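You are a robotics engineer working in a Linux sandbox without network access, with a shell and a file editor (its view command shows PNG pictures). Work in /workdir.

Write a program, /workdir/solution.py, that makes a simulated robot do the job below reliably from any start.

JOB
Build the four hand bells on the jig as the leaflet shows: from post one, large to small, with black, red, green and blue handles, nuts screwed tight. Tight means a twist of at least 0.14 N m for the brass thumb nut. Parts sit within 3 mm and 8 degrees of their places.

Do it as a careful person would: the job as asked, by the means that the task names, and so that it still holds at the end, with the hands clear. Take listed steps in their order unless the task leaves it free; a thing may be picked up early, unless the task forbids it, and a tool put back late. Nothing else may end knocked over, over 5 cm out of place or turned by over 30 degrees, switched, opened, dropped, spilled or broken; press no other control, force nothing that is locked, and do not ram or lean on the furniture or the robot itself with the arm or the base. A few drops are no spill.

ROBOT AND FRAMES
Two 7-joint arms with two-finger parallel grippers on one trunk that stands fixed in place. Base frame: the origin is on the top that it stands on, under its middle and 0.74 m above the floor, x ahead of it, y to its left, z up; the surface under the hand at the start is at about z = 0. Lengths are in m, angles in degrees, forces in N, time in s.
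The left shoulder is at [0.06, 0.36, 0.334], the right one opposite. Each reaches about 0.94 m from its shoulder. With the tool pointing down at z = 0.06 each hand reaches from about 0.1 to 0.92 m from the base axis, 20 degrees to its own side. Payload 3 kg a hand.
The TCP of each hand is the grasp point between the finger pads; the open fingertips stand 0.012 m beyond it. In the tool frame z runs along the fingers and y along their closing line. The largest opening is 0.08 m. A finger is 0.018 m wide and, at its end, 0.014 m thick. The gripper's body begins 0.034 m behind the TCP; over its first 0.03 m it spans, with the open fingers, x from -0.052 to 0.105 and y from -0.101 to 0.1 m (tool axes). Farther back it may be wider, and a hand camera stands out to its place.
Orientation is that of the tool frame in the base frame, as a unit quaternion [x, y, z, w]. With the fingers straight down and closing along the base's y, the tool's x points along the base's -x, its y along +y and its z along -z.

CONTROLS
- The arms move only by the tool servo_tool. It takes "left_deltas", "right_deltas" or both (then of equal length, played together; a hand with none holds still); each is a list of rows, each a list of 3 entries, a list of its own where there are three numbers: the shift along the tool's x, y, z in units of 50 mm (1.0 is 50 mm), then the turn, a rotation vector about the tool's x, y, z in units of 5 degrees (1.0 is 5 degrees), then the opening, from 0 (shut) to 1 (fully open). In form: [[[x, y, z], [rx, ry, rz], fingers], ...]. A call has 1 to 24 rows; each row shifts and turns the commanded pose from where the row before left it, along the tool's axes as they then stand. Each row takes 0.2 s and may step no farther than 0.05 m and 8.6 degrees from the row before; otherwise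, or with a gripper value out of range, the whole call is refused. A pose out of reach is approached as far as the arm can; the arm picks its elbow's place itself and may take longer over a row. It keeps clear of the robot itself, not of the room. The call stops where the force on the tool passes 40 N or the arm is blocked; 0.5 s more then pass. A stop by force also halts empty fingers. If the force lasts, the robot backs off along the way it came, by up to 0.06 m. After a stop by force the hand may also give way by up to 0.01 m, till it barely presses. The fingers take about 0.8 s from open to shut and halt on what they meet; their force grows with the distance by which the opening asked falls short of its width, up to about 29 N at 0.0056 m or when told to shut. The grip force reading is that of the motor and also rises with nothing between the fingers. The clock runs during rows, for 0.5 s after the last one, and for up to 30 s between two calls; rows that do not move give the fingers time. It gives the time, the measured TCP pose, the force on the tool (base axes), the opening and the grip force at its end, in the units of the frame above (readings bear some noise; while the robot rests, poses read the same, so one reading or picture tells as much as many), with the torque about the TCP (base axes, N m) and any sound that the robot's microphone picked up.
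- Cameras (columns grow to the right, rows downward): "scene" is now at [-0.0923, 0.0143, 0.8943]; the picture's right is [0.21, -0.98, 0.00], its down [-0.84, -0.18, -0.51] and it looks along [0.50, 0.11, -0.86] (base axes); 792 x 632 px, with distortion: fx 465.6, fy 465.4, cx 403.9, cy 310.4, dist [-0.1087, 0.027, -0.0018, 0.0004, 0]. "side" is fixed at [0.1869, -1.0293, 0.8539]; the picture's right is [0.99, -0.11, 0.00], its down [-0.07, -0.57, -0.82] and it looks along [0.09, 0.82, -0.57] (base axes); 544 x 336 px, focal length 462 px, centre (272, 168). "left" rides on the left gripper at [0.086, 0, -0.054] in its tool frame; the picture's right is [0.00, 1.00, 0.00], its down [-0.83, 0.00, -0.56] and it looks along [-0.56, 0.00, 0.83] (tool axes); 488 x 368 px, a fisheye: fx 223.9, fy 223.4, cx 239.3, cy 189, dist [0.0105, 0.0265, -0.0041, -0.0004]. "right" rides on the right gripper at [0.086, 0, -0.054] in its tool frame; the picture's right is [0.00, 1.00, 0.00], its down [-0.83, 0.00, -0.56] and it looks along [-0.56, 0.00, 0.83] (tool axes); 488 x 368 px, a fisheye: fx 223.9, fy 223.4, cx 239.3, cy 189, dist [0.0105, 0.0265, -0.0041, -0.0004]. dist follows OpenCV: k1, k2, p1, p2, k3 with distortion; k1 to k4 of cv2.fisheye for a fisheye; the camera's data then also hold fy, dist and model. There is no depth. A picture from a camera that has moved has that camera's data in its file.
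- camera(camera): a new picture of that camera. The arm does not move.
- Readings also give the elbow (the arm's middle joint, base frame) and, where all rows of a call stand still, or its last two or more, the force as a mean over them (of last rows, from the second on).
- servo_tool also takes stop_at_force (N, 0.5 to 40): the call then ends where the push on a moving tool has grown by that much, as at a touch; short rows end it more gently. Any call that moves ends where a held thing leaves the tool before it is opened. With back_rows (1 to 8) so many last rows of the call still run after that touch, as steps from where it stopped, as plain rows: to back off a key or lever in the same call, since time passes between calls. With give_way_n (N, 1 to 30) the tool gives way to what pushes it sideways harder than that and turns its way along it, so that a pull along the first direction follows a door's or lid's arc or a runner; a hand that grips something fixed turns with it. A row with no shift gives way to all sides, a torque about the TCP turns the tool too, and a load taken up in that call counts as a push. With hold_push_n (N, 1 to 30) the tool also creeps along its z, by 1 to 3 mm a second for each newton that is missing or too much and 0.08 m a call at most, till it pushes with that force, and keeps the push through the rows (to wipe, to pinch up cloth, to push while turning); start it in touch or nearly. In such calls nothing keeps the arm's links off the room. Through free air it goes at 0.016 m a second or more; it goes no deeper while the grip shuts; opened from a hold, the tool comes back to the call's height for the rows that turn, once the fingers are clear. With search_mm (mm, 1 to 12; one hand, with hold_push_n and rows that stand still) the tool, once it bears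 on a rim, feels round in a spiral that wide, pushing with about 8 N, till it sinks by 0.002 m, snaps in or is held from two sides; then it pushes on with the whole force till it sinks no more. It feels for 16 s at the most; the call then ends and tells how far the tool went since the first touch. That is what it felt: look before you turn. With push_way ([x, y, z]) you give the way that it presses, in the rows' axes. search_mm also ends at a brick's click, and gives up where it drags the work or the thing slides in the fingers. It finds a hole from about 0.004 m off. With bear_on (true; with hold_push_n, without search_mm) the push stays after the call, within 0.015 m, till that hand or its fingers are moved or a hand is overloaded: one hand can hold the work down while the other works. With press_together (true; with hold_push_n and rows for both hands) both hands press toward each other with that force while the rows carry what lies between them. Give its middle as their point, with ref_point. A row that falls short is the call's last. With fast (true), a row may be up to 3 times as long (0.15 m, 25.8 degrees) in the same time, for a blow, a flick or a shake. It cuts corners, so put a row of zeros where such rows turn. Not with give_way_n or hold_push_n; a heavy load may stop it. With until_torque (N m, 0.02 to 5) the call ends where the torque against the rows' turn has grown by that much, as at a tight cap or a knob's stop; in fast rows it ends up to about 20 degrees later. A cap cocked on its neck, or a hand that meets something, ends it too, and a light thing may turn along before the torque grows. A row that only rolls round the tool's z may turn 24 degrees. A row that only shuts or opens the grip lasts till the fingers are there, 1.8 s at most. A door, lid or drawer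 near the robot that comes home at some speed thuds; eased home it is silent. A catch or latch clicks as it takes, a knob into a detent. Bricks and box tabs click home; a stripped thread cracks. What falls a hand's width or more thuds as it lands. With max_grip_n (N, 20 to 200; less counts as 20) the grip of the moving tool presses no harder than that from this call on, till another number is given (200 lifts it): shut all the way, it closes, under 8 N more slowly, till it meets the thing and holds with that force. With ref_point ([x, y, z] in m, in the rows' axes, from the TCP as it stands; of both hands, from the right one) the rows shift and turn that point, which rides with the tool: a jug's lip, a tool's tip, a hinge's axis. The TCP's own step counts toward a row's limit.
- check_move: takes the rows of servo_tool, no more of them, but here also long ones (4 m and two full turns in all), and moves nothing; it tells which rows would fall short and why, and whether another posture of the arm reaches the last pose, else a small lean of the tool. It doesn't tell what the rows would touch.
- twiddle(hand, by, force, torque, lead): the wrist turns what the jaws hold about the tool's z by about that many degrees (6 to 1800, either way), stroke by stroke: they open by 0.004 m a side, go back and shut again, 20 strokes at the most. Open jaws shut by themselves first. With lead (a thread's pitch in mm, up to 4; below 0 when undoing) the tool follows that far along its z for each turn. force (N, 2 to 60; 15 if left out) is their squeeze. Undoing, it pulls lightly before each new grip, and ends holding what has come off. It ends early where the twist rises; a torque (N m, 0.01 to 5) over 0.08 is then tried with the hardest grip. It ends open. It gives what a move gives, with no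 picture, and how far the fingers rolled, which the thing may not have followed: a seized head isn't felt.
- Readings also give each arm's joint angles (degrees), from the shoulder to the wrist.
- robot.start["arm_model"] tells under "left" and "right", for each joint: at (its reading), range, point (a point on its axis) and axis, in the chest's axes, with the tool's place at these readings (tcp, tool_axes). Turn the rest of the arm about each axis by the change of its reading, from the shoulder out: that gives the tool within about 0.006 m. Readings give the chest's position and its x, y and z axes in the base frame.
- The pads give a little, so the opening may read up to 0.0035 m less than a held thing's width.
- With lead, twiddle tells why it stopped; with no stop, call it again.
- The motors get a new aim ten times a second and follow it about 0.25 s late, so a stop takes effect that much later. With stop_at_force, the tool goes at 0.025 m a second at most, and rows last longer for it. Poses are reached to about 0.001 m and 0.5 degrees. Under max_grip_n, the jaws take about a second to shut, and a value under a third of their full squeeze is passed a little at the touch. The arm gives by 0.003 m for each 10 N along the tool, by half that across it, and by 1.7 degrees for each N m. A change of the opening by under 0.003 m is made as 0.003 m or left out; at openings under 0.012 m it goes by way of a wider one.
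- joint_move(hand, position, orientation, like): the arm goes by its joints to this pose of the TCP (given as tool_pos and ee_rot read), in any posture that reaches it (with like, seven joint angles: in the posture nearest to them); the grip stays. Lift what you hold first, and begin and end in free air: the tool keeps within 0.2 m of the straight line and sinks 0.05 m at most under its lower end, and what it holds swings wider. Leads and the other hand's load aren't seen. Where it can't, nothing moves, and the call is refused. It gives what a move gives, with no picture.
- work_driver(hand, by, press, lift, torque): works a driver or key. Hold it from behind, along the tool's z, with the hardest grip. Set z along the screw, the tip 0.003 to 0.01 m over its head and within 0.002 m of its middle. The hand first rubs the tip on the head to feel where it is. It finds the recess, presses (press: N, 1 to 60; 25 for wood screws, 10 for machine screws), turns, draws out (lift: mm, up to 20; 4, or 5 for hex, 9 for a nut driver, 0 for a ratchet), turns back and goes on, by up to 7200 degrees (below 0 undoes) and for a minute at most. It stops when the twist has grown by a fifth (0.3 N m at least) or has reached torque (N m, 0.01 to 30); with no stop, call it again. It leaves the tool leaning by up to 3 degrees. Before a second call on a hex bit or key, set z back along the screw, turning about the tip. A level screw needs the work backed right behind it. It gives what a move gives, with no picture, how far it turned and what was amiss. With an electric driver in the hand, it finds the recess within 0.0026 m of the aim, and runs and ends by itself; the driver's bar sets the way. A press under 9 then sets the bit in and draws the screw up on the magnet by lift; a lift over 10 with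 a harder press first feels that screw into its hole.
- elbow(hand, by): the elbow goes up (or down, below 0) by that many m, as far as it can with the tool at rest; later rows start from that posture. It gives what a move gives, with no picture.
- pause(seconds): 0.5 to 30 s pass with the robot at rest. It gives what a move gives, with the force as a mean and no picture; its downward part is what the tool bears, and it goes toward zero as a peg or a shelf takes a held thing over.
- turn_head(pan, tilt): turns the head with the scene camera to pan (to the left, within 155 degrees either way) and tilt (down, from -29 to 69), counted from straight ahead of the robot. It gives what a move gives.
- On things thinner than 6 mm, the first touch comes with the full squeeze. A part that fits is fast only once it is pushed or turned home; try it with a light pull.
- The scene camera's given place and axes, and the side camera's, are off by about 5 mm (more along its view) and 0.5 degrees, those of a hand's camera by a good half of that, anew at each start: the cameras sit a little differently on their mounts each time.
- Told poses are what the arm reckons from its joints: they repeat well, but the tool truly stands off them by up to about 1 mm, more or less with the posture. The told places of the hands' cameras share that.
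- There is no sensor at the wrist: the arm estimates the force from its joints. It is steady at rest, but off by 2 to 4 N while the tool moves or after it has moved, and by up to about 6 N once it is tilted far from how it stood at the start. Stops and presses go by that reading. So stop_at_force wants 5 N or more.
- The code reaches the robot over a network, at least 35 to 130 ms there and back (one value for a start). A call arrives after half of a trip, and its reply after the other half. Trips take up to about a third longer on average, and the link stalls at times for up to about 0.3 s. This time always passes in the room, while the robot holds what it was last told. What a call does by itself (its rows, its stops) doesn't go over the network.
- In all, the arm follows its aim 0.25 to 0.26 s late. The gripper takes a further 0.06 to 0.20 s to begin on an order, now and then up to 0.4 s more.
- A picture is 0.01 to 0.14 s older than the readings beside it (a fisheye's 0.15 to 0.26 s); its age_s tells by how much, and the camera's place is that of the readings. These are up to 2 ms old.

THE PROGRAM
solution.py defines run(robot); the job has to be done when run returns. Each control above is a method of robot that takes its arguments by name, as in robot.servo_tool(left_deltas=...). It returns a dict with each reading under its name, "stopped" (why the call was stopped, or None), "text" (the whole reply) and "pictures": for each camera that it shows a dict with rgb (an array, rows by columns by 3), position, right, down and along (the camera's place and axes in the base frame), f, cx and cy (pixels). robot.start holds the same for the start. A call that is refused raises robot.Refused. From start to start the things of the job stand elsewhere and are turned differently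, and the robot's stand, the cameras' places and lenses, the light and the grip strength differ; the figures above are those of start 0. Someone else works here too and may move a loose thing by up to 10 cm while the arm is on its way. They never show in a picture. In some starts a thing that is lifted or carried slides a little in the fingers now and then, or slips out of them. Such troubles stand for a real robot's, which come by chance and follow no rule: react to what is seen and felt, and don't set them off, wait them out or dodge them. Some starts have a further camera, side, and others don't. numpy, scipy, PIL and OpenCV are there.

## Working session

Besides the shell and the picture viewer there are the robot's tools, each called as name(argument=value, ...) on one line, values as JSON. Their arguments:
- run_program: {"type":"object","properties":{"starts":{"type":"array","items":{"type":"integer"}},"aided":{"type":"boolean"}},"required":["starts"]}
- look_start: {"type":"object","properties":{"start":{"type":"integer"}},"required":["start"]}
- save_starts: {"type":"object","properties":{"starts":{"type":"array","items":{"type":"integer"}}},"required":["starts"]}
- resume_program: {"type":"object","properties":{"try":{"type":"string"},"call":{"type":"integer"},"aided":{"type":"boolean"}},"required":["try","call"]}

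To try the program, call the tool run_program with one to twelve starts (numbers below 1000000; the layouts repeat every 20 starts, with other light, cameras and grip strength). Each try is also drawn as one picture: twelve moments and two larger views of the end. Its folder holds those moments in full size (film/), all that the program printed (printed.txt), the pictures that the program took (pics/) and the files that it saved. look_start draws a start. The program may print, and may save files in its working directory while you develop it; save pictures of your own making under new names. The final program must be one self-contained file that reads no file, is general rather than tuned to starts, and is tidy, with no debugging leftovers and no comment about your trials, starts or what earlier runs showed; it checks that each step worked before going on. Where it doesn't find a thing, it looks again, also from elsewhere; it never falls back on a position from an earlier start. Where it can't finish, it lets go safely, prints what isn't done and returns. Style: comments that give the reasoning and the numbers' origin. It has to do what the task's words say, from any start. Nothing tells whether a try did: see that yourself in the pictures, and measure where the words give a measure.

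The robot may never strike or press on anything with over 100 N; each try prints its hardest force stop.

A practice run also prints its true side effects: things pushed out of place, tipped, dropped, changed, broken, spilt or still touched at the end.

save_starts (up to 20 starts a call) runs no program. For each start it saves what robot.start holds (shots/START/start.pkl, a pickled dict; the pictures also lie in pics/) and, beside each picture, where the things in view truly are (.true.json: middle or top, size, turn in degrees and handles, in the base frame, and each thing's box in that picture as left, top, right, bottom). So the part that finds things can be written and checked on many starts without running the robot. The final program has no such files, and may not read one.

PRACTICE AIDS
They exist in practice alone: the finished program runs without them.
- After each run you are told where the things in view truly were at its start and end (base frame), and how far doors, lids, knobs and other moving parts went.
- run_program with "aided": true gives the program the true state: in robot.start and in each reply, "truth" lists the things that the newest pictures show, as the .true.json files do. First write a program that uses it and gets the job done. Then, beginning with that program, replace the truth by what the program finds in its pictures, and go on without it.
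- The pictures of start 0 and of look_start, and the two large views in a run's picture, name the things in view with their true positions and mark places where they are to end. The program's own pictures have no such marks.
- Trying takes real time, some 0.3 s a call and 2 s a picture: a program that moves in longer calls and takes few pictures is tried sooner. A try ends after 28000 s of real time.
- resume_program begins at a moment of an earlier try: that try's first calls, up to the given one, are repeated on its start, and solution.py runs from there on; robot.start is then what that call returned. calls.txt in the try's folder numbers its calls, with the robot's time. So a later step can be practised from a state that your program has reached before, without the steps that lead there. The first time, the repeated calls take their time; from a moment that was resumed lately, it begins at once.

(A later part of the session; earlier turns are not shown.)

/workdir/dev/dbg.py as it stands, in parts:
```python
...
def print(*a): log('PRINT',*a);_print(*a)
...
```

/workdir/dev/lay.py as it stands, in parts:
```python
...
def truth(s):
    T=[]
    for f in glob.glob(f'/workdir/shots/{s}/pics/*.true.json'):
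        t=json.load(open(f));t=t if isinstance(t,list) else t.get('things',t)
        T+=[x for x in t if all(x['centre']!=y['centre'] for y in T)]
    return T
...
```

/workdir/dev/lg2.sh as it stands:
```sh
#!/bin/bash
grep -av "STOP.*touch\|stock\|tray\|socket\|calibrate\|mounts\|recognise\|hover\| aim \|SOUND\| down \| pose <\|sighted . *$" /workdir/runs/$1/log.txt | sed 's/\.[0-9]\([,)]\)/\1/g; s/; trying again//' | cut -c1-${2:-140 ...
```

run_program(starts=[14,7,13], aided=true)

```text
start 14: the program ran to its end; ended at 2069 s after 1301 calls; force stops 1, the hardest at 40 N; side effects: hand nut0 is still touched; picture: runs/029_start14/film.png
truly, at the start (base frame, m): hand bell jig middle [0.217, 0.185, 0.035], turned 87.0 degrees; clapper rod middle [0.43, 0.57, 0.078], turned -90.0 degrees; bell cup middle [0.35, 0.447, 0.031], turned 90.0 degrees; copper ferrule middle [0.343, -0.062, 0.011], turned -92.0 degrees; black bell handle middle [0.419, -0.057, 0.032], turned 100.0 degrees; clapper rod middle [0.43, 0.52, 0.078], turned -90.0 degrees; bell cup middle [0.24, 0.547, 0.029], turned -15.0 degrees; copper ferrule middle [0.348, -0.097, 0.011], turned -15.0 degrees; red bell handle middle [0.206, -0.03, 0.026], turned 96.0 degrees; clapper rod middle [0.43, 0.47, 0.078], turned -90.0 degrees; bell cup middle [0.36, 0.566, 0.027], turned 57.0 degrees; copper ferrule middle [0.304, -0.129, 0.011], turned 172.0 degrees; green bell handle middle [0.395, -0.2, 0.032], turned 90.0 degrees; clapper rod middle [0.43, 0.42, 0.078], turned -90.0 degrees; bell cup middle [0.253, 0.453, 0.025], turned -42.0 degrees; copper ferrule middle [0.32, -0.171, 0.011], turned 15.0 degrees
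truly, at the end (base frame, m): hand bell jig middle [0.217, 0.185, 0.035], turned 87.0 degrees; clapper rod middle [0.223, 0.302, 0.102], turned 177.0 degrees; bell cup middle [0.211, 0.068, 0.051], turned -129.0 degrees; copper ferrule middle [0.223, 0.302, 0.08], turned -29.0 degrees; black bell handle middle [0.212, 0.068, 0.111], turned 135.0 degrees; clapper rod middle [0.219, 0.224, 0.102], turned -3.0 degrees; bell cup middle [0.214, 0.145, 0.053], turned -82.0 degrees; copper ferrule middle [0.21, 0.068, 0.08], turned 60.0 degrees; red bell handle middle [0.214, 0.145, 0.111], turned -175.0 degrees; clapper rod middle [0.214, 0.146, 0.102], turned -3.0 degrees; bell cup middle [0.22, 0.223, 0.055], turned -102.0 degrees; copper ferrule middle [0.214, 0.145, 0.08], turned -133.0 degrees; green bell handle middle [0.219, 0.225, 0.111], turned -140.0 degrees; clapper rod middle [0.211, 0.068, 0.102], turned -3.0 degrees; bell cup middle [0.223, 0.302, 0.057], turned -40.0 degrees; copper ferrule middle [0.22, 0.225, 0.08], turned 150.0 degrees
the fingers closed to 10.5 mm on the largest cup; trying again
the fingertips missed the largest cup; trying again
the fingertips missed the largest cup; trying again
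the left arm fell short of [0.284 0.453 0.098]; trying again
the fingertips missed the largest cup; trying again
the fingertips missed the largest cup; trying again
the left arm fell short of [0.301 0.471 0.077]; trying again
the fingertips missed the largest cup; trying again
the fingertips missed the largest cup; trying again
the left arm fell short of [0.303 0.466 0.096]; trying again
the left arm fell short of [0.312 0.475 0.077]; trying again
the fingertips missed the largest cup; trying again
the fingertips missed the largest cup; trying again
the left arm fell short of [0.313 0.476 0.077]; trying again
the left arm fell short of [0.326 0.472 0.096]; trying again
the left arm fell short of [0.324 0.459 0.078]; trying again
the left arm fell short of [0.341 0.471 0.077]; trying again
the right arm was stopped: stopped (right hand): the held thing left the tool; the commanded pose is now the measured one; trying again
the black handle does not go in place; trying again
CALL CAP

start 7: the program ran to its end; ended at 2318 s after 1301 calls; force stops 3, the hardest at 40 N; side effects: none; picture: runs/029_start7/film.png
truly, at the start (base frame, m): hand bell jig middle [0.295, 0.19, 0.035], turned -90.0 degrees; clapper rod middle [0.43, 0.57, 0.078], turned -90.0 degrees; bell cup middle [0.35, 0.447, 0.031], turned 90.0 degrees; copper ferrule middle [0.247, -0.029, 0.011], turned 2.0 degrees; black bell handle middle [0.278, -0.211, 0.032], turned 172.0 degrees; clapper rod middle [0.43, 0.52, 0.078], turned -90.0 degrees; bell cup middle [0.26, 0.543, 0.029], turned 90.0 degrees; copper ferrule middle [0.325, -0.096, 0.011], turned 90.0 degrees; red bell handle middle [0.263, -0.167, 0.032], turned -162.0 degrees; clapper rod middle [0.43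, 0.47, 0.078], turned -90.0 degrees; bell cup middle [0.37, 0.52, 0.027], turned -167.0 degrees; copper ferrule middle [0.365, -0.165, 0.011], turned -80.0 degrees; green bell handle middle [0.46, -0.262, 0.01], turned -149.0 degrees; clapper rod middle [0.43, 0.42, 0.078], turned -90.0 degrees; bell cup middle [0.282, 0.451, 0.025], turned -97.0 degrees; copper ferrule middle [0.204, -0.074, 0.005], turned 83.0 degrees
truly, at the end (base frame, m): hand bell jig middle [0.295, 0.19, 0.035], turned -90.0 degrees; clapper rod middle [0.295, 0.073, 0.102], turned -90.0 degrees; bell cup middle [0.294, 0.306, 0.051], turned 148.0 degrees; copper ferrule middle [0.296, 0.151, 0.08], turned -45.0 degrees; black bell handle middle [0.295, 0.307, 0.111], turned -174.0 degrees; clapper rod middle [0.295, 0.151, 0.102], turned -90.0 degrees; bell cup middle [0.295, 0.23, 0.053], turned -2.0 degrees; copper ferrule middle [0.295, 0.307, 0.08], turned 45.0 degrees; red bell handle middle [0.295, 0.23, 0.111], turned 0.0 degrees; clapper rod middle [0.295, 0.23, 0.102], turned 0.0 degrees; bell cup middle [0.295, 0.152, 0.055], turned 116.0 degrees; copper ferrule middle [0.295, 0.23, 0.08], turned 86.0 degrees; green bell handle middle [0.467, -0.264, 0.01], turned -117.0 degrees; clapper rod middle [0.294, 0.307, 0.102], turned 0.0 degrees; bell cup middle [0.295, 0.073, 0.057], turned -166.0 degrees; copper ferrule middle [0.295, 0.073, 0.08], turned 122.0 degrees
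the left arm fell short of [ 0.463 -0.248  0.035]; trying again
the left arm fell short of [ 0.463 -0.241  0.056]; trying again
the left arm fell short of [ 0.464 -0.22   0.036]; trying again
the left arm fell short of [ 0.463 -0.206  0.036]; trying again
the fingertips missed the green handle; trying again
the left arm fell short of [ 0.452 -0.269  0.056]; trying again
the left arm fell short of [ 0.462 -0.231  0.036]; trying again
the left arm fell short of [ 0.459 -0.217  0.036]; trying again
the left arm fell short of [ 0.461 -0.239  0.056]; trying again
the left arm fell short of [ 0.44  -0.251  0.055]; trying again
the left arm fell short of [ 0.457 -0.226  0.055]; trying again
the left arm fell short of [ 0.441 -0.268  0.036]; trying again
no green handle is to be seen within reach; trying again
CALL CAP

start 13: the program ran to its end; ended at 2043 s after 1301 calls; force stops 0; side effects: none; picture: runs/029_start13/film.png
truly, at the start (base frame, m): hand bell jig middle [0.213, 0.096, 0.035], turned -123.0 degrees; clapper rod middle [0.428, 0.468, 0.078], turned -91.0 degrees; bell cup middle [0.347, 0.346, 0.031], turned 89.0 degrees; copper ferrule middle [0.325, -0.144, 0.011], turned 90.0 degrees; black bell handle middle [0.332, -0.351, 0.026], turned 121.0 degrees; clapper rod middle [0.428, 0.418, 0.078], turned -91.0 degrees; bell cup middle [0.271, 0.472, 0.029], turned -33.0 degrees; copper ferrule middle [0.325, -0.196, 0.011], turned 90.0 degrees; red bell handle middle [0.424, -0.095, 0.026], turned -38.0 degrees; clapper rod middle [0.427, 0.368, 0.078], turned -91.0 degrees; bell cup middle [0.348, 0.442, 0.027], turned 89.0 degrees; copper ferrule middle [0.335, -0.282, 0.011], turned -72.0 degrees; green bell handle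 middle [0.42, -0.325, 0.032], turned -5.0 degrees; clapper rod middle [0.426, 0.318, 0.078], turned -91.0 degrees; bell cup middle [0.257, 0.348, 0.025], turned 89.0 degrees; copper ferrule middle [0.269, -0.248, 0.011], turned 64.0 degrees
truly, at the end (base frame, m): hand bell jig middle [0.213, 0.096, 0.035], turned -123.0 degrees; clapper rod middle [0.149, -0.003, 0.102], turned -123.0 degrees; bell cup middle [0.276, 0.195, 0.051], turned 165.0 degrees; copper ferrule middle [0.191, 0.064, 0.08], turned 105.0 degrees; black bell handle middle [0.276, 0.194, 0.111], turned 106.0 degrees; clapper rod middle [0.192, 0.064, 0.102], turned -122.0 degrees; bell cup middle [0.234, 0.129, 0.053], turned -152.0 degrees; copper ferrule middle [0.234, 0.129, 0.08], turned 92.0 degrees; red bell handle middle [0.234, 0.129, 0.111], turned 48.0 degrees; clapper rod middle [0.234, 0.129, 0.102], turned -123.0 degrees; bell cup middle [0.192, 0.063, 0.055], turned -30.0 degrees; copper ferrule middle [0.149, -0.004, 0.08], turned -130.0 degrees; green bell handle middle [0.069, 0.024, 0.01], turned -171.0 degrees; clapper rod middle [0.276, 0.194, 0.102], turned -32.0 degrees; bell cup middle [0.15, -0.003, 0.057], turned 166.0 degrees; copper ferrule middle [0.276, 0.195, 0.08], turned 89.0 degrees
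the left arm was stopped: stopped in row 4 (left hand): the held thing left the tool; the commanded pose is now the measured one; trying again
the green handle does not show on post 3; trying again
the left arm fell short of [ 0.088 -0.049  0.114]; trying again
the left arm fell short of [ 0.088 -0.049  0.114]; trying again
the left arm fell short of [ 0.088 -0.049  0.114]; trying again
the left arm fell short of [ 0.089 -0.049  0.116]; trying again
the left arm fell short of [ 0.089 -0.049  0.116]; trying again
the left arm fell short of [ 0.088 -0.049  0.114]; trying again
the left arm fell short of [ 0.089 -0.05   0.116]; trying again
the left arm fell short of [ 0.088 -0.049  0.114]; trying again
the left arm fell short of [ 0.089 -0.05   0.116]; trying again
the left arm fell short of [ 0.088 -0.049  0.114]; trying again
CALL CAP
```

```bash
cd /workdir/dev; ./lg2.sh 029_start14 170 | head -120
```

```text
c59 p11 jig (215,184,0) 87.2000
c74 p13 sighted 0 rod@(428,420,46) rod@(430,469,46) rod@(428,519,46) rod@(430,570,46)
c74 p13 chosen rod@(428,420,46) <l (428,420,105) y285 p15 o12 m111>
c83 p14 gap rod@(429,419,46) 0.0045 <l (429,419,105) y285 p15 o12 m111>
c92 p15 peck 0 0 0 (-0,-0,-3) 0.0045
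c96 p15 peck 0 0 6 (0,-0,-3) 0.0045
c100 p15 peck 0 0 -6 (-0,-0,-2) 0.0045
c104 p15 peck 0 0 13 (-0,-0,-0) 0.0045
c107 p15 peck 0 0 -13 (-0,-0,-2) 0.0045
c111 p15 peck 1.4000 0 0 (1,0,-12) 0.0045
c124 p18 sighted 0 rod@(428,470,46) rod@(429,519,46) rod@(430,569,46)
c124 p18 chosen rod@(428,470,46) <l (428,470,105) y255 p15 o12 m111>
c134 p19 gap rod@(428,470,46) 0.0045 <l (428,470,105) y255 p15 o12 m111>
c142 p20 peck 0 0 0 (0,-0,-12) 0.0045
c155 p23 sighted 0 rod@(428,519,46) rod@(430,570,46)
c155 p23 chosen rod@(428,519,46) <l (428,519,105) y270 p30 o12 m105>
c164 p24 gap rod@(428,519,46) 0.0047 <l (428,519,105) y270 p30 o12 m105>
c173 p25 peck 0 0 0 (0,-0,-12) 0.0047
c185 p28 sighted 0 rod@(430,570,46)
c185 p28 chosen rod@(430,570,46) <l (430,570,105) y30 p45 o12 m99>
c195 p29 gap rod@(430,569,46) 0.0043 <l (430,569,105) y30 p45 o12 m99>
c204 p30 peck 0 0 0 (-0,0,-12) 0.0040
c217 p33 sighted 0 largest cup@(350,446,6)
c217 p33 chosen largest cup@(350,446,6) <l (350,446,41) y15 p15 o12 m107>
c226 p34 STOP servo_tool stopped in row 1 (left hand): the force on the tool passed its limit a
c226 p34 gap largest cup@(349,446,6) 0.0105 <l (349,446,41) y15 p15 o12 m107>
c227 p34 PRINT the fingers closed to 10.5 mm on the largest cup
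c235 p36 sighted 0 largest cup@(283,420,34)ax-170/103
c239 p37 closely 1 largest cup@(283,420,34)ax-170/103 largest cup@(281,421,34)ax-166/103 0.5427
c239 p37 chosen largest cup@(281,421,34)ax-166/103 None
c239 p37 drag largest cup@(281,421,34)ax-166/103 (20,34,0) 0.0268 <l (271,418,78) y345 p30 o0 m49>
c244 p37 PRINT the fingertips missed the largest cup
c253 p39 sighted 0 largest cup@(284,419,34)ax-172/103
c257 p40 closely 1 largest cup@(284,419,34)ax-172/103 largest cup@(281,421,34)ax-168/103 0.5405
c257 p40 chosen largest cup@(281,421,34)ax-168/103 None
c257 p40 drag largest cup@(281,421,34)ax-168/103 (20,34,0) 0.0259 <l (271,416,78) y15 p30 o0 m44>
c262 p40 PRINT the fingertips missed the largest cup
c271 p42 sighted 0 largest cup@(284,418,34)ax-174/103
c275 p43 closely 1 largest cup@(284,418,34)ax-174/103 largest cup@(283,420,34)ax-170/103 0.5415
c275 p43 chosen largest cup@(283,420,34)ax-170/103 None
c275 p43 drag largest cup@(283,420,34)ax-170/103 (10,38,0) 0.0266 <l (274,414,78) y45 p30 o0 m35>
c280 p43 pressed (0,0,0) [-1, 1, 0.5]
c281 p43 dragged (8,36,-2) [-3, 0, 8.4]
c282 p43 PRINT the left arm fell short of [0.284 0.453 0.098]
c290 p45 sighted 0 largest cup@(287,436,34)ax-162/103
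c294 p46 closely 1 largest cup@(287,436,34)ax-162/103 largest cup@(287,435,34)ax-164/103 0.5867
c294 p46 chosen largest cup@(287,435,34)ax-164/103 None
c294 p46 drag largest cup@(287,435,34)ax-164/103 (20,34,0) 0.0398 <l (277,430,78) y0 p30 o0 m54>
c299 p46 PRINT the fingertips missed the largest cup
c307 p48 sighted 0 largest cup@(287,435,34)ax-164/103
c311 p49 closely 1 largest cup@(287,435,34)ax-164/103 largest cup@(287,435,34)ax-164/103 0.6056
c311 p49 chosen largest cup@(287,435,34)ax-164/103 None
c311 p49 drag largest cup@(287,435,34)ax-164/103 (20,34,0) 0.0400 <l (277,429,78) y30 p30 o0 m43>
c316 p49 PRINT the fingertips missed the largest cup
c324 p51 sighted 0 largest cup@(286,435,34)ax-162/103
c328 p52 closely 1 largest cup@(286,435,34)ax-162/103 largest cup@(287,435,34)ax-164/103 0.6000
c328 p52 chosen largest cup@(287,435,34)ax-164/103 None
c328 p52 drag largest cup@(287,435,34)ax-164/103 (20,34,0) 0.0400 <l (280,436,78) y330 p30 o0 m30>
c333 p52 pressed (0,0,-0) [-1, 0, 0.3]
c334 p52 PRINT the left arm fell short of [0.301 0.471 0.077]
c342 p54 sighted 0 largest cup@(288,449,34)ax-166/103
c346 p55 closely 1 largest cup@(288,449,34)ax-166/103 largest cup@(288,448,34)ax-166/103 0.5436
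c346 p55 chosen largest cup@(288,448,34)ax-166/103 None
c346 p55 drag largest cup@(288,448,34)ax-166/103 (28,28,0) 0.0433 <l (278,445,78) y15 p30 o0 m46>
c351 p55 PRINT the fingertips missed the largest cup
c359 p57 sighted 0 largest cup@(288,449,34)ax-164/103
c363 p58 closely 1 largest cup@(288,449,34)ax-164/103 largest cup@(288,448,34)ax-166/103 0.5514
c363 p58 chosen largest cup@(288,448,34)ax-166/103 None
c363 p58 drag largest cup@(288,448,34)ax-166/103 (28,28,0) 0.0434 <l (279,449,78) y345 p30 o0 m40>
c368 p58 PRINT the fingertips missed the largest cup
c377 p60 sighted 0 largest cup@(291,434,34)ax-174/103
c381 p61 closely 1 largest cup@(291,434,34)ax-174/103 largest cup@(291,435,34)ax-174/103 0.6284
c381 p61 chosen largest cup@(291,435,34)ax-174/103 None
c381 p61 drag largest cup@(291,435,34)ax-174/103 (20,34,0) 0.0394 <l (282,431,77) y75 p30 o0 m27>
c386 p61 pressed (0,0,-1) [-0, 0, 3.5]
c387 p61 dragged (19,33,-4) [-0, 1, 4.1]
c388 p61 PRINT the left arm fell short of [0.303 0.466 0.096]
c396 p63 sighted 0 largest cup@(297,434,34)ax178/103
c408 p66 closely 3 largest cup@(297,434,34)ax178/103 largest cup@(296,436,34)ax180/103 0.3741
c408 p66 chosen largest cup@(296,436,34)ax180/103 None
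c408 p66 drag largest cup@(296,436,34)ax180/103 (20,34,0) 0.0406 <l (292,439,77) y300 p30 o0 m-4>
c413 p66 pressed (-0,0,-0) [1, -0, 1.8]
c414 p66 PRINT the left arm fell short of [0.312 0.475 0.077]
c423 p68 sighted 0 largest cup@(299,435,34)ax178/103
c435 p71 closely 3 largest cup@(299,435,34)ax178/103 largest cup@(299,436,34)ax178/103 0.3482
c435 p71 chosen largest cup@(299,436,34)ax178/103 None
c435 p71 drag largest cup@(299,436,34)ax178/103 (20,34,0) 0.0408 <l (290,428,77) y30 p30 o0 m45>
c440 p71 PRINT the fingertips missed the largest cup
c448 p73 sighted 0 largest cup@(300,433,34)ax176/103
c460 p76 closely 3 largest cup@(300,433,34)ax176/103 largest cup@(300,436,34)ax180/103 0.3565
c460 p76 chosen largest cup@(300,436,34)ax180/103 None
c460 p76 drag largest cup@(300,436,34)ax180/103 (20,34,0) 0.0411 <l (290,435,77) y0 p30 o0 m51>
c465 p76 PRINT the fingertips missed the largest cup
c473 p78 sighted 0 largest cup@(300,433,34)ax176/103
c485 p81 closely 3 largest cup@(300,433,34)ax176/103 largest cup@(300,436,34)ax180/103 0.3560
c485 p81 chosen largest cup@(300,436,34)ax180/103 None
c485 p81 drag largest cup@(300,436,34)ax180/103 (20,34,0) 0.0411 <l (293,441,77) y330 p30 o0 m36>
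c490 p81 pressed (0,0,-0) [-1, -0, 2.0]
c491 p81 PRINT the left arm fell short of [0.313 0.476 0.077]
c499 p83 sighted 0 largest cup@(307,444,34)ax166/103
c511 p86 closely 3 largest cup@(307,444,34)ax166/103 largest cup@(308,446,34)ax170/103 0.3067
c511 p86 chosen largest cup@(308,446,34)ax170/103 None
c511 p86 drag largest cup@(308,446,34)ax170/103 (28,28,0) 0.0452 <l (297,443,77) y30 p30 o0 m49>
c516 p86 pressed (0,-0,-1) [-2, 2, 2.6]
c517 p86 dragged (27,26,-2) [0, 0, 8.9]
c518 p86 PRINT the left arm fell short of [0.326 0.472 0.096]
c526 p88 sighted 0 largest cup@(300,434,34)ax148/103
c538 p91 closely 3 largest cup@(300,434,34)ax148/103 largest cup@(299,434,34)ax146/103 0.3083
c538 p91 chosen largest cup@(299,434,34)ax146/103 None
c538 p91 drag largest cup@(299,434,34)ax146/103 (28,28,0) 0.0372 <l (295,430,77) y75 p30 o0 m20>
c543 p91 pressed (0,-0,-0) [0, 2, 0.8]
c544 p91 PRINT the left arm fell short of [0.324 0.459 0.078]
c552 p93 sighted 0 largest cup@(316,446,34)ax134/103
c564 p96 closely 3 largest cup@(316,446,34)ax134/103 largest cup@(315,446,34)ax132/103 0.5076
c564 p96 chosen largest cup@(315,446,34)ax132/103 None
c564 p96 drag largest cup@(315,446,34)ax132/103 (34,20,0) 0.0395 <l (306,451,77) y345 p30 o0 m59>
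c569 p96 pressed (0,-0,-1) [-1, 1, 1.3]
c570 p96 PRINT the left arm fell short of [0.341 0.471 0.077]
c578 p98 sighted 0 largest cup@(328,455,34)ax128/103
c591 p101 closely 3 largest cup@(328,455,34)ax128/103 largest cup@(328,455,34)ax128/103 0.5504
```

View /workdir/runs/029_start14/film.png

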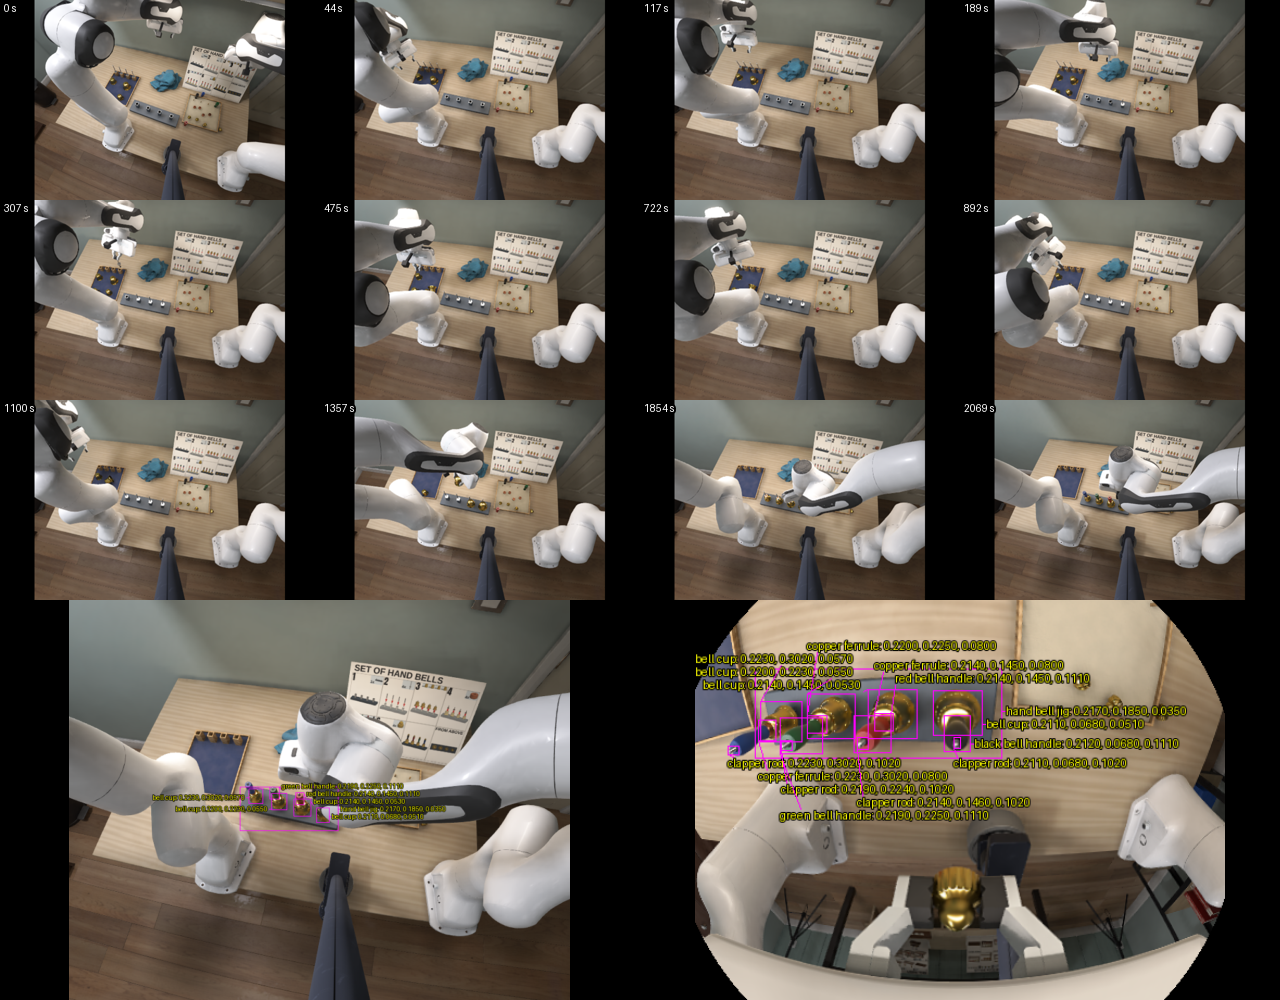

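```bash
cd /workdir/dev; sed -n 218,232p ../runs/029_start14/calls.txt | cut -c1-260; grep -a "^c22[0-9] \|^c21[7-9] " ../runs/029_start14/log.txt | cut -c1-200; ls ../runs/029_start14/pics | sed -n 60,80p; cat show.py
```

```text
218 336.6 s servo_tool
219 337.9 s joint_move
220 339.6 s servo_tool
221 340.1 s camera
222 340.9 s servo_tool
223 341.8 s servo_tool
224 342.6 s servo_tool
225 344.6 s servo_tool
226 346.3 s servo_tool
227 347.7 s servo_tool
228 349.5 s servo_tool
229 350.9 s joint_move
230 351.9 s servo_tool
231 352.4 s camera
232 353.5 s servo_tool
c217 p33 tray 0.6548
c217 p33 socket -1.2164
c217 p33 socket -1.5036
c217 p33 socket -1.6074
c217 p33 socket -1.3673
c217 p33 stock (334.0,494.0,0.0) 0.0000 largest cup@(350.0,446.0,6.0) large cup@(240.2,546.4,6.0) small cup@(359.9,565.0,6.0) smallest cup@(253.5,452.5,6.0)
c217 p33 sighted 0 largest cup@(350.0,446.0,6.0)
c217 p33 chosen largest cup@(350.0,446.0,6.0) <l (350.0,446.0,41.0) y15 p15 o12 m107>
c220 p33 hover <l (350.0,446.0,41.0) y15 p15 o12 m107>
c221 p34 recognise largest cup@(350.0,446.0,6.0) largest cup@(349.5,446.8,6.0) 0.6802 0.8598
c226 p34 STOP servo_tool stopped in row 1 (left hand): the force on the tool passed its limit a
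c226 p34 gap largest cup@(349.5,446.8,6.0) 0.0105 <l (349.5,446.8,41.0) y15 p15 o12 m107>
c227 p34 PRINT the fingers closed to 10.5 mm on the largest cup; trying again
1066_right.png
1070_right.json
1070_right.png
1075_right.json
1075_right.png
1079_right.json
1079_right.png
1092_left.json
1092_left.png
1096_left.json
1096_left.png
1100_left.json
1100_left.png
1105_left.json
1105_left.png
1109_left.json
1109_left.png
110_left.json
110_left.png
1122_right.json
1122_right.png
import sys,glob
from lib import *
def pics(d): return sorted(glob.glob(f'/workdir/runs/{d}/pics/*.png'),key=lambda f:(int(f.split('/')[-1].split('_')[0]),f))
def nth(d,n):
    P=[f for f in pics(d) if not f.split('/')[-1].startswith('000_')]
    return P[n-1]
def mounts(d):
    l=[l for l in open(f'/workdir/runs/{d}/log.txt') if ' mounts ' in l][-1]
    return {k:np.array(v) for k,v in json.loads(l.split('mounts ')[1]).items()}
def view(d,n):
    f=nth(d,n);side=f[:-4].split('_')[-1]
    return View(pic(f),mounts(d).get(side,np.zeros(6)))
def crop(v,c,r=70,k=3,outline=None):
    im=cv2.resize(bgr(v.rgb),None,fx=k,fy=k,interpolation=cv2.INTER_CUBIC)
    if outline is not None:
        for u in v.pixels(outline[0]): cv2.circle(im,tuple(((u+.5)*k-.5).round().astype(int)),1,(0,0,255),-1)
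    u=(v.pixels(np.array(c,float))*k).astype(int);im=cv2.copyMakeBorder(im,r*k,r*k,r*k,r*k,0)
    return im[u[1]:u[1]+2*r*k,u[0]:u[0]+2*r*k]
if __name__=='__main__':
    ims=[]
    for n in sys.argv[2:]:
        im=cv2.imread(nth(sys.argv[1],int(n)));cv2.putText(im,n,(5,20),0,0.7,(0,255,255),2);ims.append(im)
    sheet(ims,'a.png',3,488)
```

```bash
cd /workdir/dev; ./lg2.sh 029_start14 170 | sed -n 121,230p
```

```text
c591 p101 chosen largest cup@(328,455,34)ax128/103 None
c591 p101 drag largest cup@(328,455,34)ax128/103 (29,7,0) 0.0418 <l (318,455,77) y60 p15 o0 m72>
c596 p101 pressed (1,0,-0) [0, 0, 1.6]
c597 p101 dragged (30,8,0) [-1, 1, 5.0]
c606 p103 sighted 0 largest cup@(344,465,34)ax132/103
c619 p106 closely 3 largest cup@(344,465,34)ax132/103 largest cup@(344,466,34)ax134/103 0.5261
c619 p106 chosen largest cup@(344,466,34)ax134/103 None
c619 p106 drag largest cup@(344,466,34)ax134/103 (20,0,0) 0.0391 <l (333,469,76) y30 p15 o0 m81>
c624 p106 pressed (0,-0,-0) [0, 0, 0.1]
c625 p106 dragged (21,0,1) [-2, 1, 9.8]
c634 p108 sighted 0 largest cup@(348,463,34)ax130/103
c647 p111 closely 3 largest cup@(348,463,34)ax130/103 largest cup@(347,463,34)ax130/103 0.5376
c647 p111 chosen largest cup@(347,463,34)ax130/103 None
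c647 p111 drag largest cup@(347,463,34)ax130/103 (19,-5,0) 0.0355 <l (339,465,77) y60 p15 o0 m80>
c652 p111 pressed (0,0,-0) [0, 1, -0.2]
c653 p111 dragged (20,-4,0) [-1, 1, 4.9]
c662 p113 sighted 0 largest cup@(352,461,34)ax130/103
c675 p116 closely 3 largest cup@(352,461,34)ax130/103 largest cup@(351,461,34)ax130/103 0.5386
c675 p116 chosen largest cup@(351,461,34)ax130/103 <l (329,487,26) y130 p12 o12 m46>
c683 p116 gap largest cup@(351,461,34)ax130/103 0.0395 <l (329,487,26) y130 p12 o12 m46>
c684 p116 set_down <l (300,694,22) y60 p10 o12 m134> largest cup@(283,664,29)ax60/101
c698 p118 sighted 0 largest cup@(280,655,28)ax58/103
c711 p121 closely 3 largest cup@(280,655,28)ax58/103 largest cup@(281,658,28)ax60/103 0.5732
c711 p121 chosen largest cup@(281,658,28)ax60/103 <l (298,687,20) y240 p-12 o12 m255>
c719 p121 gap largest cup@(281,658,28)ax60/103 0.0395 <l (298,687,20) y240 p-12 o12 m255>
c720 p121 set_down <l (295,681,44) y80 p65 o12 m337> largest cup@(297,696,13)ax-100/26
c735 p123 sighted 0 largest cup@(297,690,0)
c735 p123 chosen largest cup@(297,690,0) <l (297,690,35) y0 p15 o12 m111>
c744 p124 gap largest cup@(296,690,0) 0.0398 <l (296,690,35) y0 p15 o12 m111>
c754 p125 peck 0 0 0 (0,-0,-7) 0.0398
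c768 p128 sighted 0 large cup@(244,550,6)
c768 p128 chosen large cup@(244,550,6) <l (244,550,37) y15 p30 o12 m105>
c777 p129 gap large cup@(244,550,6) 0.0370 <l (244,550,37) y15 p30 o12 m105>
c786 p130 peck 0 0 0 (-0,0,-7) 0.0370
c800 p133 sighted 0 small cup@(363,571,6)
c800 p133 chosen small cup@(363,571,6) <l (363,571,33) y120 p30 o12 m105>
c809 p134 gap small cup@(363,572,6) 0.0350 <l (363,572,33) y120 p30 o12 m105>
c818 p135 peck 0 0 0 (0,-0,-7) 0.0350
c832 p138 sighted 0 smallest cup@(247,480,6)
c832 p138 chosen smallest cup@(247,480,6) <l (247,480,29) y15 p45 o12 m85>
c841 p139 gap smallest cup@(246,480,6) 0.0328 <l (246,480,29) y15 p45 o12 m85>
c849 p140 peck 0 0 0 (-0,-0,-8) 0.0320
c869 p143 sighted 0 ferrule@(347,-97,6) ferrule@(303,-129,6) ferrule@(319,-171,6) ferrule@(342,-63,6)
c869 p143 chosen ferrule@(347,-97,6) <r (347,-97,19) y60 p0 o12 m117>
c878 p144 gap ferrule@(347,-96,6) 0.0185 <r (347,-96,19) y60 p0 o12 m117>
c885 p145 peck 0 0 0 (0,-0,-7) 0.0185
c899 p148 sighted 0 ferrule@(303,-129,6) ferrule@(342,-62,6) ferrule@(319,-171,6)
c899 p148 chosen ferrule@(303,-129,6) <r (303,-129,21) y0 p15 o12 m111>
c908 p149 gap ferrule@(302,-128,6) 0.0175 <r (302,-128,21) y0 p15 o12 m111>
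c917 p150 peck 0 0 0 (0,-0,-8) 0.0175
c931 p153 sighted 0 ferrule@(341,-62,6) ferrule@(319,-171,6)
c931 p153 chosen ferrule@(341,-62,6) <r (341,-62,19) y45 p0 o12 m117>
c940 p154 gap ferrule@(342,-61,6) 0.0175 <r (342,-61,19) y45 p0 o12 m117>
c943 p154 STOP joint_move stopped (right hand): the held thing left the tool; the commanded pose
c943 p154 PRINT the right arm was stopped: stopped (right hand): the held thing left the tool; the commanded pose is now the measured one
c951 p156 sighted 0 ferrule@(319,-171,6)
c951 p156 chosen ferrule@(319,-171,6) <r (319,-171,21) y105 p15 o12 m105>
c961 p157 gap ferrule@(319,-170,6) 0.0175 <r (319,-170,21) y105 p15 o12 m105>
c970 p158 peck 0 0 0 (0,0,-7) 0.0173
c1029 p170 sighted 6 ferrule@(277,121,0)
c1042 p173 closely 3 ferrule@(277,121,0) ferrule@(277,121,0) 0.6131
c1042 p173 chosen ferrule@(277,121,0) <r (277,121,15) y165 p-15 o12 m67>
c1060 p174 gap ferrule@(275,121,0) 0.0182 <r (275,121,15) y165 p-15 o12 m67>
c1068 p175 peck 0 0 0 (-0,0,-8) 0.0182
c1082 p178 sighted 0 black handle@(418,-57,6) black handle@(229,15,13)ax-179/83
c1082 p178 chosen black handle@(418,-57,6) <r (418,-57,46) y0 p0 o12 m117>
c1091 p179 gap black handle@(418,-56,6) 0.0215 <r (418,-56,46) y0 p0 o12 m117>
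c1099 p180 peck 0 0 0 (0,-0,0) 0.0215
c1103 p180 peck 1.4000 0 0 (-1,1,0) 0.0215
c1107 p180 peck -1.4000 0 0 (1,-0,0) 0.0215
c1110 p180 peck 0.6000 1.3000 0 (-0,0,-0) 0.0215
c1114 p180 peck -0.6000 -1.3000 0 (1,0,0) 0.0213
c1117 p180 peck -0.6000 1.3000 0 (-0,-1,0) 0.0213
c1121 p180 peck 0.6000 -1.3000 0 (0,1,0) 0.0213
c1125 p180 peck 2.9000 0 0 (-1,2,0) 0.0213
c1129 p180 peck -2.9000 0 0 (1,-1,0) 0.0213
c1133 p180 peck 2.1000 1.4000 0 (-3,0,-0) 0.0213
c1137 p180 peck -2.1000 -1.4000 0 (2,-1,0) 0.0213
c1140 p180 peck -2.1000 1.4000 0 (0,-2,0) 0.0213
c1144 p180 peck 2.1000 -1.4000 0 (-0,3,0) 0.0213
c1145 p180 PRINT the black handle does not go in place
c1152 p181 peck 0 0 0 (0,0,-7) 0.0210
c1166 p184 sighted 0 red handle@(200,-25,1)ax-45/8
c1178 p187 closely 3 red handle@(200,-25,1)ax-45/8 red handle@(205,-30,0) 0.6222
c1178 p187 chosen red handle@(205,-30,0) <r (205,-30,40) y45 p0 o12 m117>
c1187 p188 gap red handle@(205,-29,0) 0.0210 <r (205,-29,40) y45 p0 o12 m117>
c1195 p189 peck 0 0 0 (-0,0,-6) 0.0210
c1208 p192 sighted 0 green handle@(394,-201,6)
c1208 p192 chosen green handle@(394,-201,6) <r (394,-201,46) y0 p0 o12 m117>
c1218 p193 gap green handle@(393,-199,6) 0.0203 <r (393,-199,46) y0 p0 o12 m117>
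c1227 p194 peck 0 0 0 (0,0,-0) 0.0203
c1230 p194 peck 1.4000 0 0 (-1,1,-0) 0.0203
c1233 p194 peck -1.4000 0 0 (0,-1,-7) 0.0203
c1247 p197 sighted 0 blue handle@(450,-90,2)ax-145/11
c1259 p200 closely 3 blue handle@(450,-90,2)ax-145/11 blue handle@(443,-95,0) 0.4312
c1259 p200 chosen blue handle@(443,-95,0) <r (443,-95,40) y345 p-15 o12 m97>
c1268 p201 gap blue handle@(443,-95,0) 0.0217 <r (443,-95,40) y345 p-15 o12 m97>
c1276 p202 peck 0 0 0 (0,-0,-8) 0.0217
c1290 p205 sighted 0 nut@(258,-44,6) nut@(258,-96,6) nut@(232,-256,12)ax32/75 nut@(242,-156,19)ax138/110
c1290 p205 chosen nut@(258,-44,6) <r (258,-44,19) y60 p0 o12 m117>
c1299 p206 gap nut@(259,-43,6) 0.0195 <r (259,-43,19) y60 p0 o12 m117>
c1301 p206 cpu 332.9661
```

```bash
cd /workdir/dev; python show.py 029_start14 33 34 35 37 38 39; python - <<'E'
import json
for l in open('/workdir/runs/029_start14/truth.jsonl'):
    n,t=json.loads(l)
    if n in (33,34,35,37,43,66):
        for x in t:
            if 'cup' in x.get('name',x.get('label','')): print(n,{k:v for k,v in x.items() if k not in('box',)})
E
```

```text
33 {'name': 'bell cup', 'centre': [0.35, 0.447, 0.031], 'size': [0.058, 0.06, 0.049], 'yaw': 90.0, 'tilt': 0, 'foot_top_z': [0.006, 0.055]}
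33 {'name': 'bell cup', 'centre': [0.24, 0.547, 0.029], 'size': [0.052, 0.055, 0.045], 'yaw': -15.0, 'tilt': 0, 'foot_top_z': [0.006, 0.051]}
33 {'name': 'bell cup', 'centre': [0.36, 0.566, 0.027], 'size': [0.047, 0.05, 0.041], 'yaw': 57.0, 'tilt': 0, 'foot_top_z': [0.006, 0.047]}
33 {'name': 'bell cup', 'centre': [0.253, 0.453, 0.025], 'size': [0.042, 0.044, 0.037], 'yaw': -42.0, 'tilt': 0, 'foot_top_z': [0.006, 0.043]}
34 {'name': 'bell cup', 'centre': [0.35, 0.447, 0.031], 'size': [0.058, 0.06, 0.049], 'yaw': 90.0, 'tilt': 0, 'foot_top_z': [0.006, 0.055]}
34 {'name': 'bell cup', 'centre': [0.24, 0.547, 0.029], 'size': [0.052, 0.055, 0.045], 'yaw': -15.0, 'tilt': 0, 'foot_top_z': [0.006, 0.051]}
34 {'name': 'bell cup', 'centre': [0.36, 0.566, 0.027], 'size': [0.047, 0.05, 0.041], 'yaw': 57.0, 'tilt': 0, 'foot_top_z': [0.006, 0.047]}
34 {'name': 'bell cup', 'centre': [0.253, 0.453, 0.025], 'size': [0.042, 0.044, 0.037], 'yaw': -42.0, 'tilt': 0, 'foot_top_z': [0.006, 0.043]}
35 {'name': 'bell cup', 'centre': [0.26, 0.417, 0.029], 'size': [0.058, 0.06, 0.049], 'yaw': 112.0, 'tilt': 103, 'foot_top_z': [-0.017, 0.076]}
35 {'name': 'bell cup', 'centre': [0.244, 0.552, 0.029], 'size': [0.052, 0.055, 0.045], 'yaw': -14.0, 'tilt': 0, 'foot_top_z': [0.006, 0.051]}
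35 {'name': 'bell cup', 'centre': [0.363, 0.573, 0.027], 'size': [0.047, 0.05, 0.041], 'yaw': 58.0, 'tilt': 0, 'foot_top_z': [0.006, 0.047]}
35 {'name': 'bell cup', 'centre': [0.253, 0.46, 0.025], 'size': [0.042, 0.044, 0.037], 'yaw': -46.0, 'tilt': 0, 'foot_top_z': [0.006, 0.043]}
37 {'name': 'bell cup', 'centre': [0.26, 0.417, 0.029], 'size': [0.058, 0.06, 0.049], 'yaw': 112.0, 'tilt': 103, 'foot_top_z': [-0.017, 0.076]}
37 {'name': 'bell cup', 'centre': [0.244, 0.552, 0.029], 'size': [0.052, 0.055, 0.045], 'yaw': -14.0, 'tilt': 0, 'foot_top_z': [0.006, 0.051]}
37 {'name': 'bell cup', 'centre': [0.363, 0.573, 0.027], 'size': [0.047, 0.05, 0.041], 'yaw': 58.0, 'tilt': 0, 'foot_top_z': [0.006, 0.047]}
37 {'name': 'bell cup', 'centre': [0.253, 0.46, 0.025], 'size': [0.042, 0.044, 0.037], 'yaw': -46.0, 'tilt': 0, 'foot_top_z': [0.006, 0.043]}
43 {'name': 'bell cup', 'centre': [0.262, 0.417, 0.029], 'size': [0.058, 0.06, 0.049], 'yaw': 111.0, 'tilt': 103, 'foot_top_z': [-0.017, 0.075]}
43 {'name': 'bell cup', 'centre': [0.244, 0.552, 0.029], 'size': [0.052, 0.055, 0.045], 'yaw': -14.0, 'tilt': 0, 'foot_top_z': [0.006, 0.051]}
43 {'name': 'bell cup', 'centre': [0.363, 0.573, 0.027], 'size': [0.047, 0.05, 0.041], 'yaw': 58.0, 'tilt': 0, 'foot_top_z': [0.006, 0.047]}
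43 {'name': 'bell cup', 'centre': [0.253, 0.46, 0.025], 'size': [0.042, 0.044, 0.037], 'yaw': -46.0, 'tilt': 0, 'foot_top_z': [0.006, 0.043]}
66 {'name': 'bell cup', 'centre': [0.275, 0.436, 0.029], 'size': [0.058, 0.06, 0.049], 'yaw': 93.0, 'tilt': 102, 'foot_top_z': [-0.013, 0.071]}
66 {'name': 'bell cup', 'centre': [0.244, 0.552, 0.029], 'size': [0.052, 0.055, 0.045], 'yaw': -14.0, 'tilt': 0, 'foot_top_z': [0.006, 0.051]}
66 {'name': 'bell cup', 'centre': [0.363, 0.573, 0.027], 'size': [0.047, 0.05, 0.041], 'yaw': 58.0, 'tilt': 0, 'foot_top_z': [0.006, 0.047]}
66 {'name': 'bell cup', 'centre': [0.251, 0.477, 0.025], 'size': [0.042, 0.044, 0.037], 'yaw': -36.0, 'tilt': 0, 'foot_top_z': [0.006, 0.043]}
```

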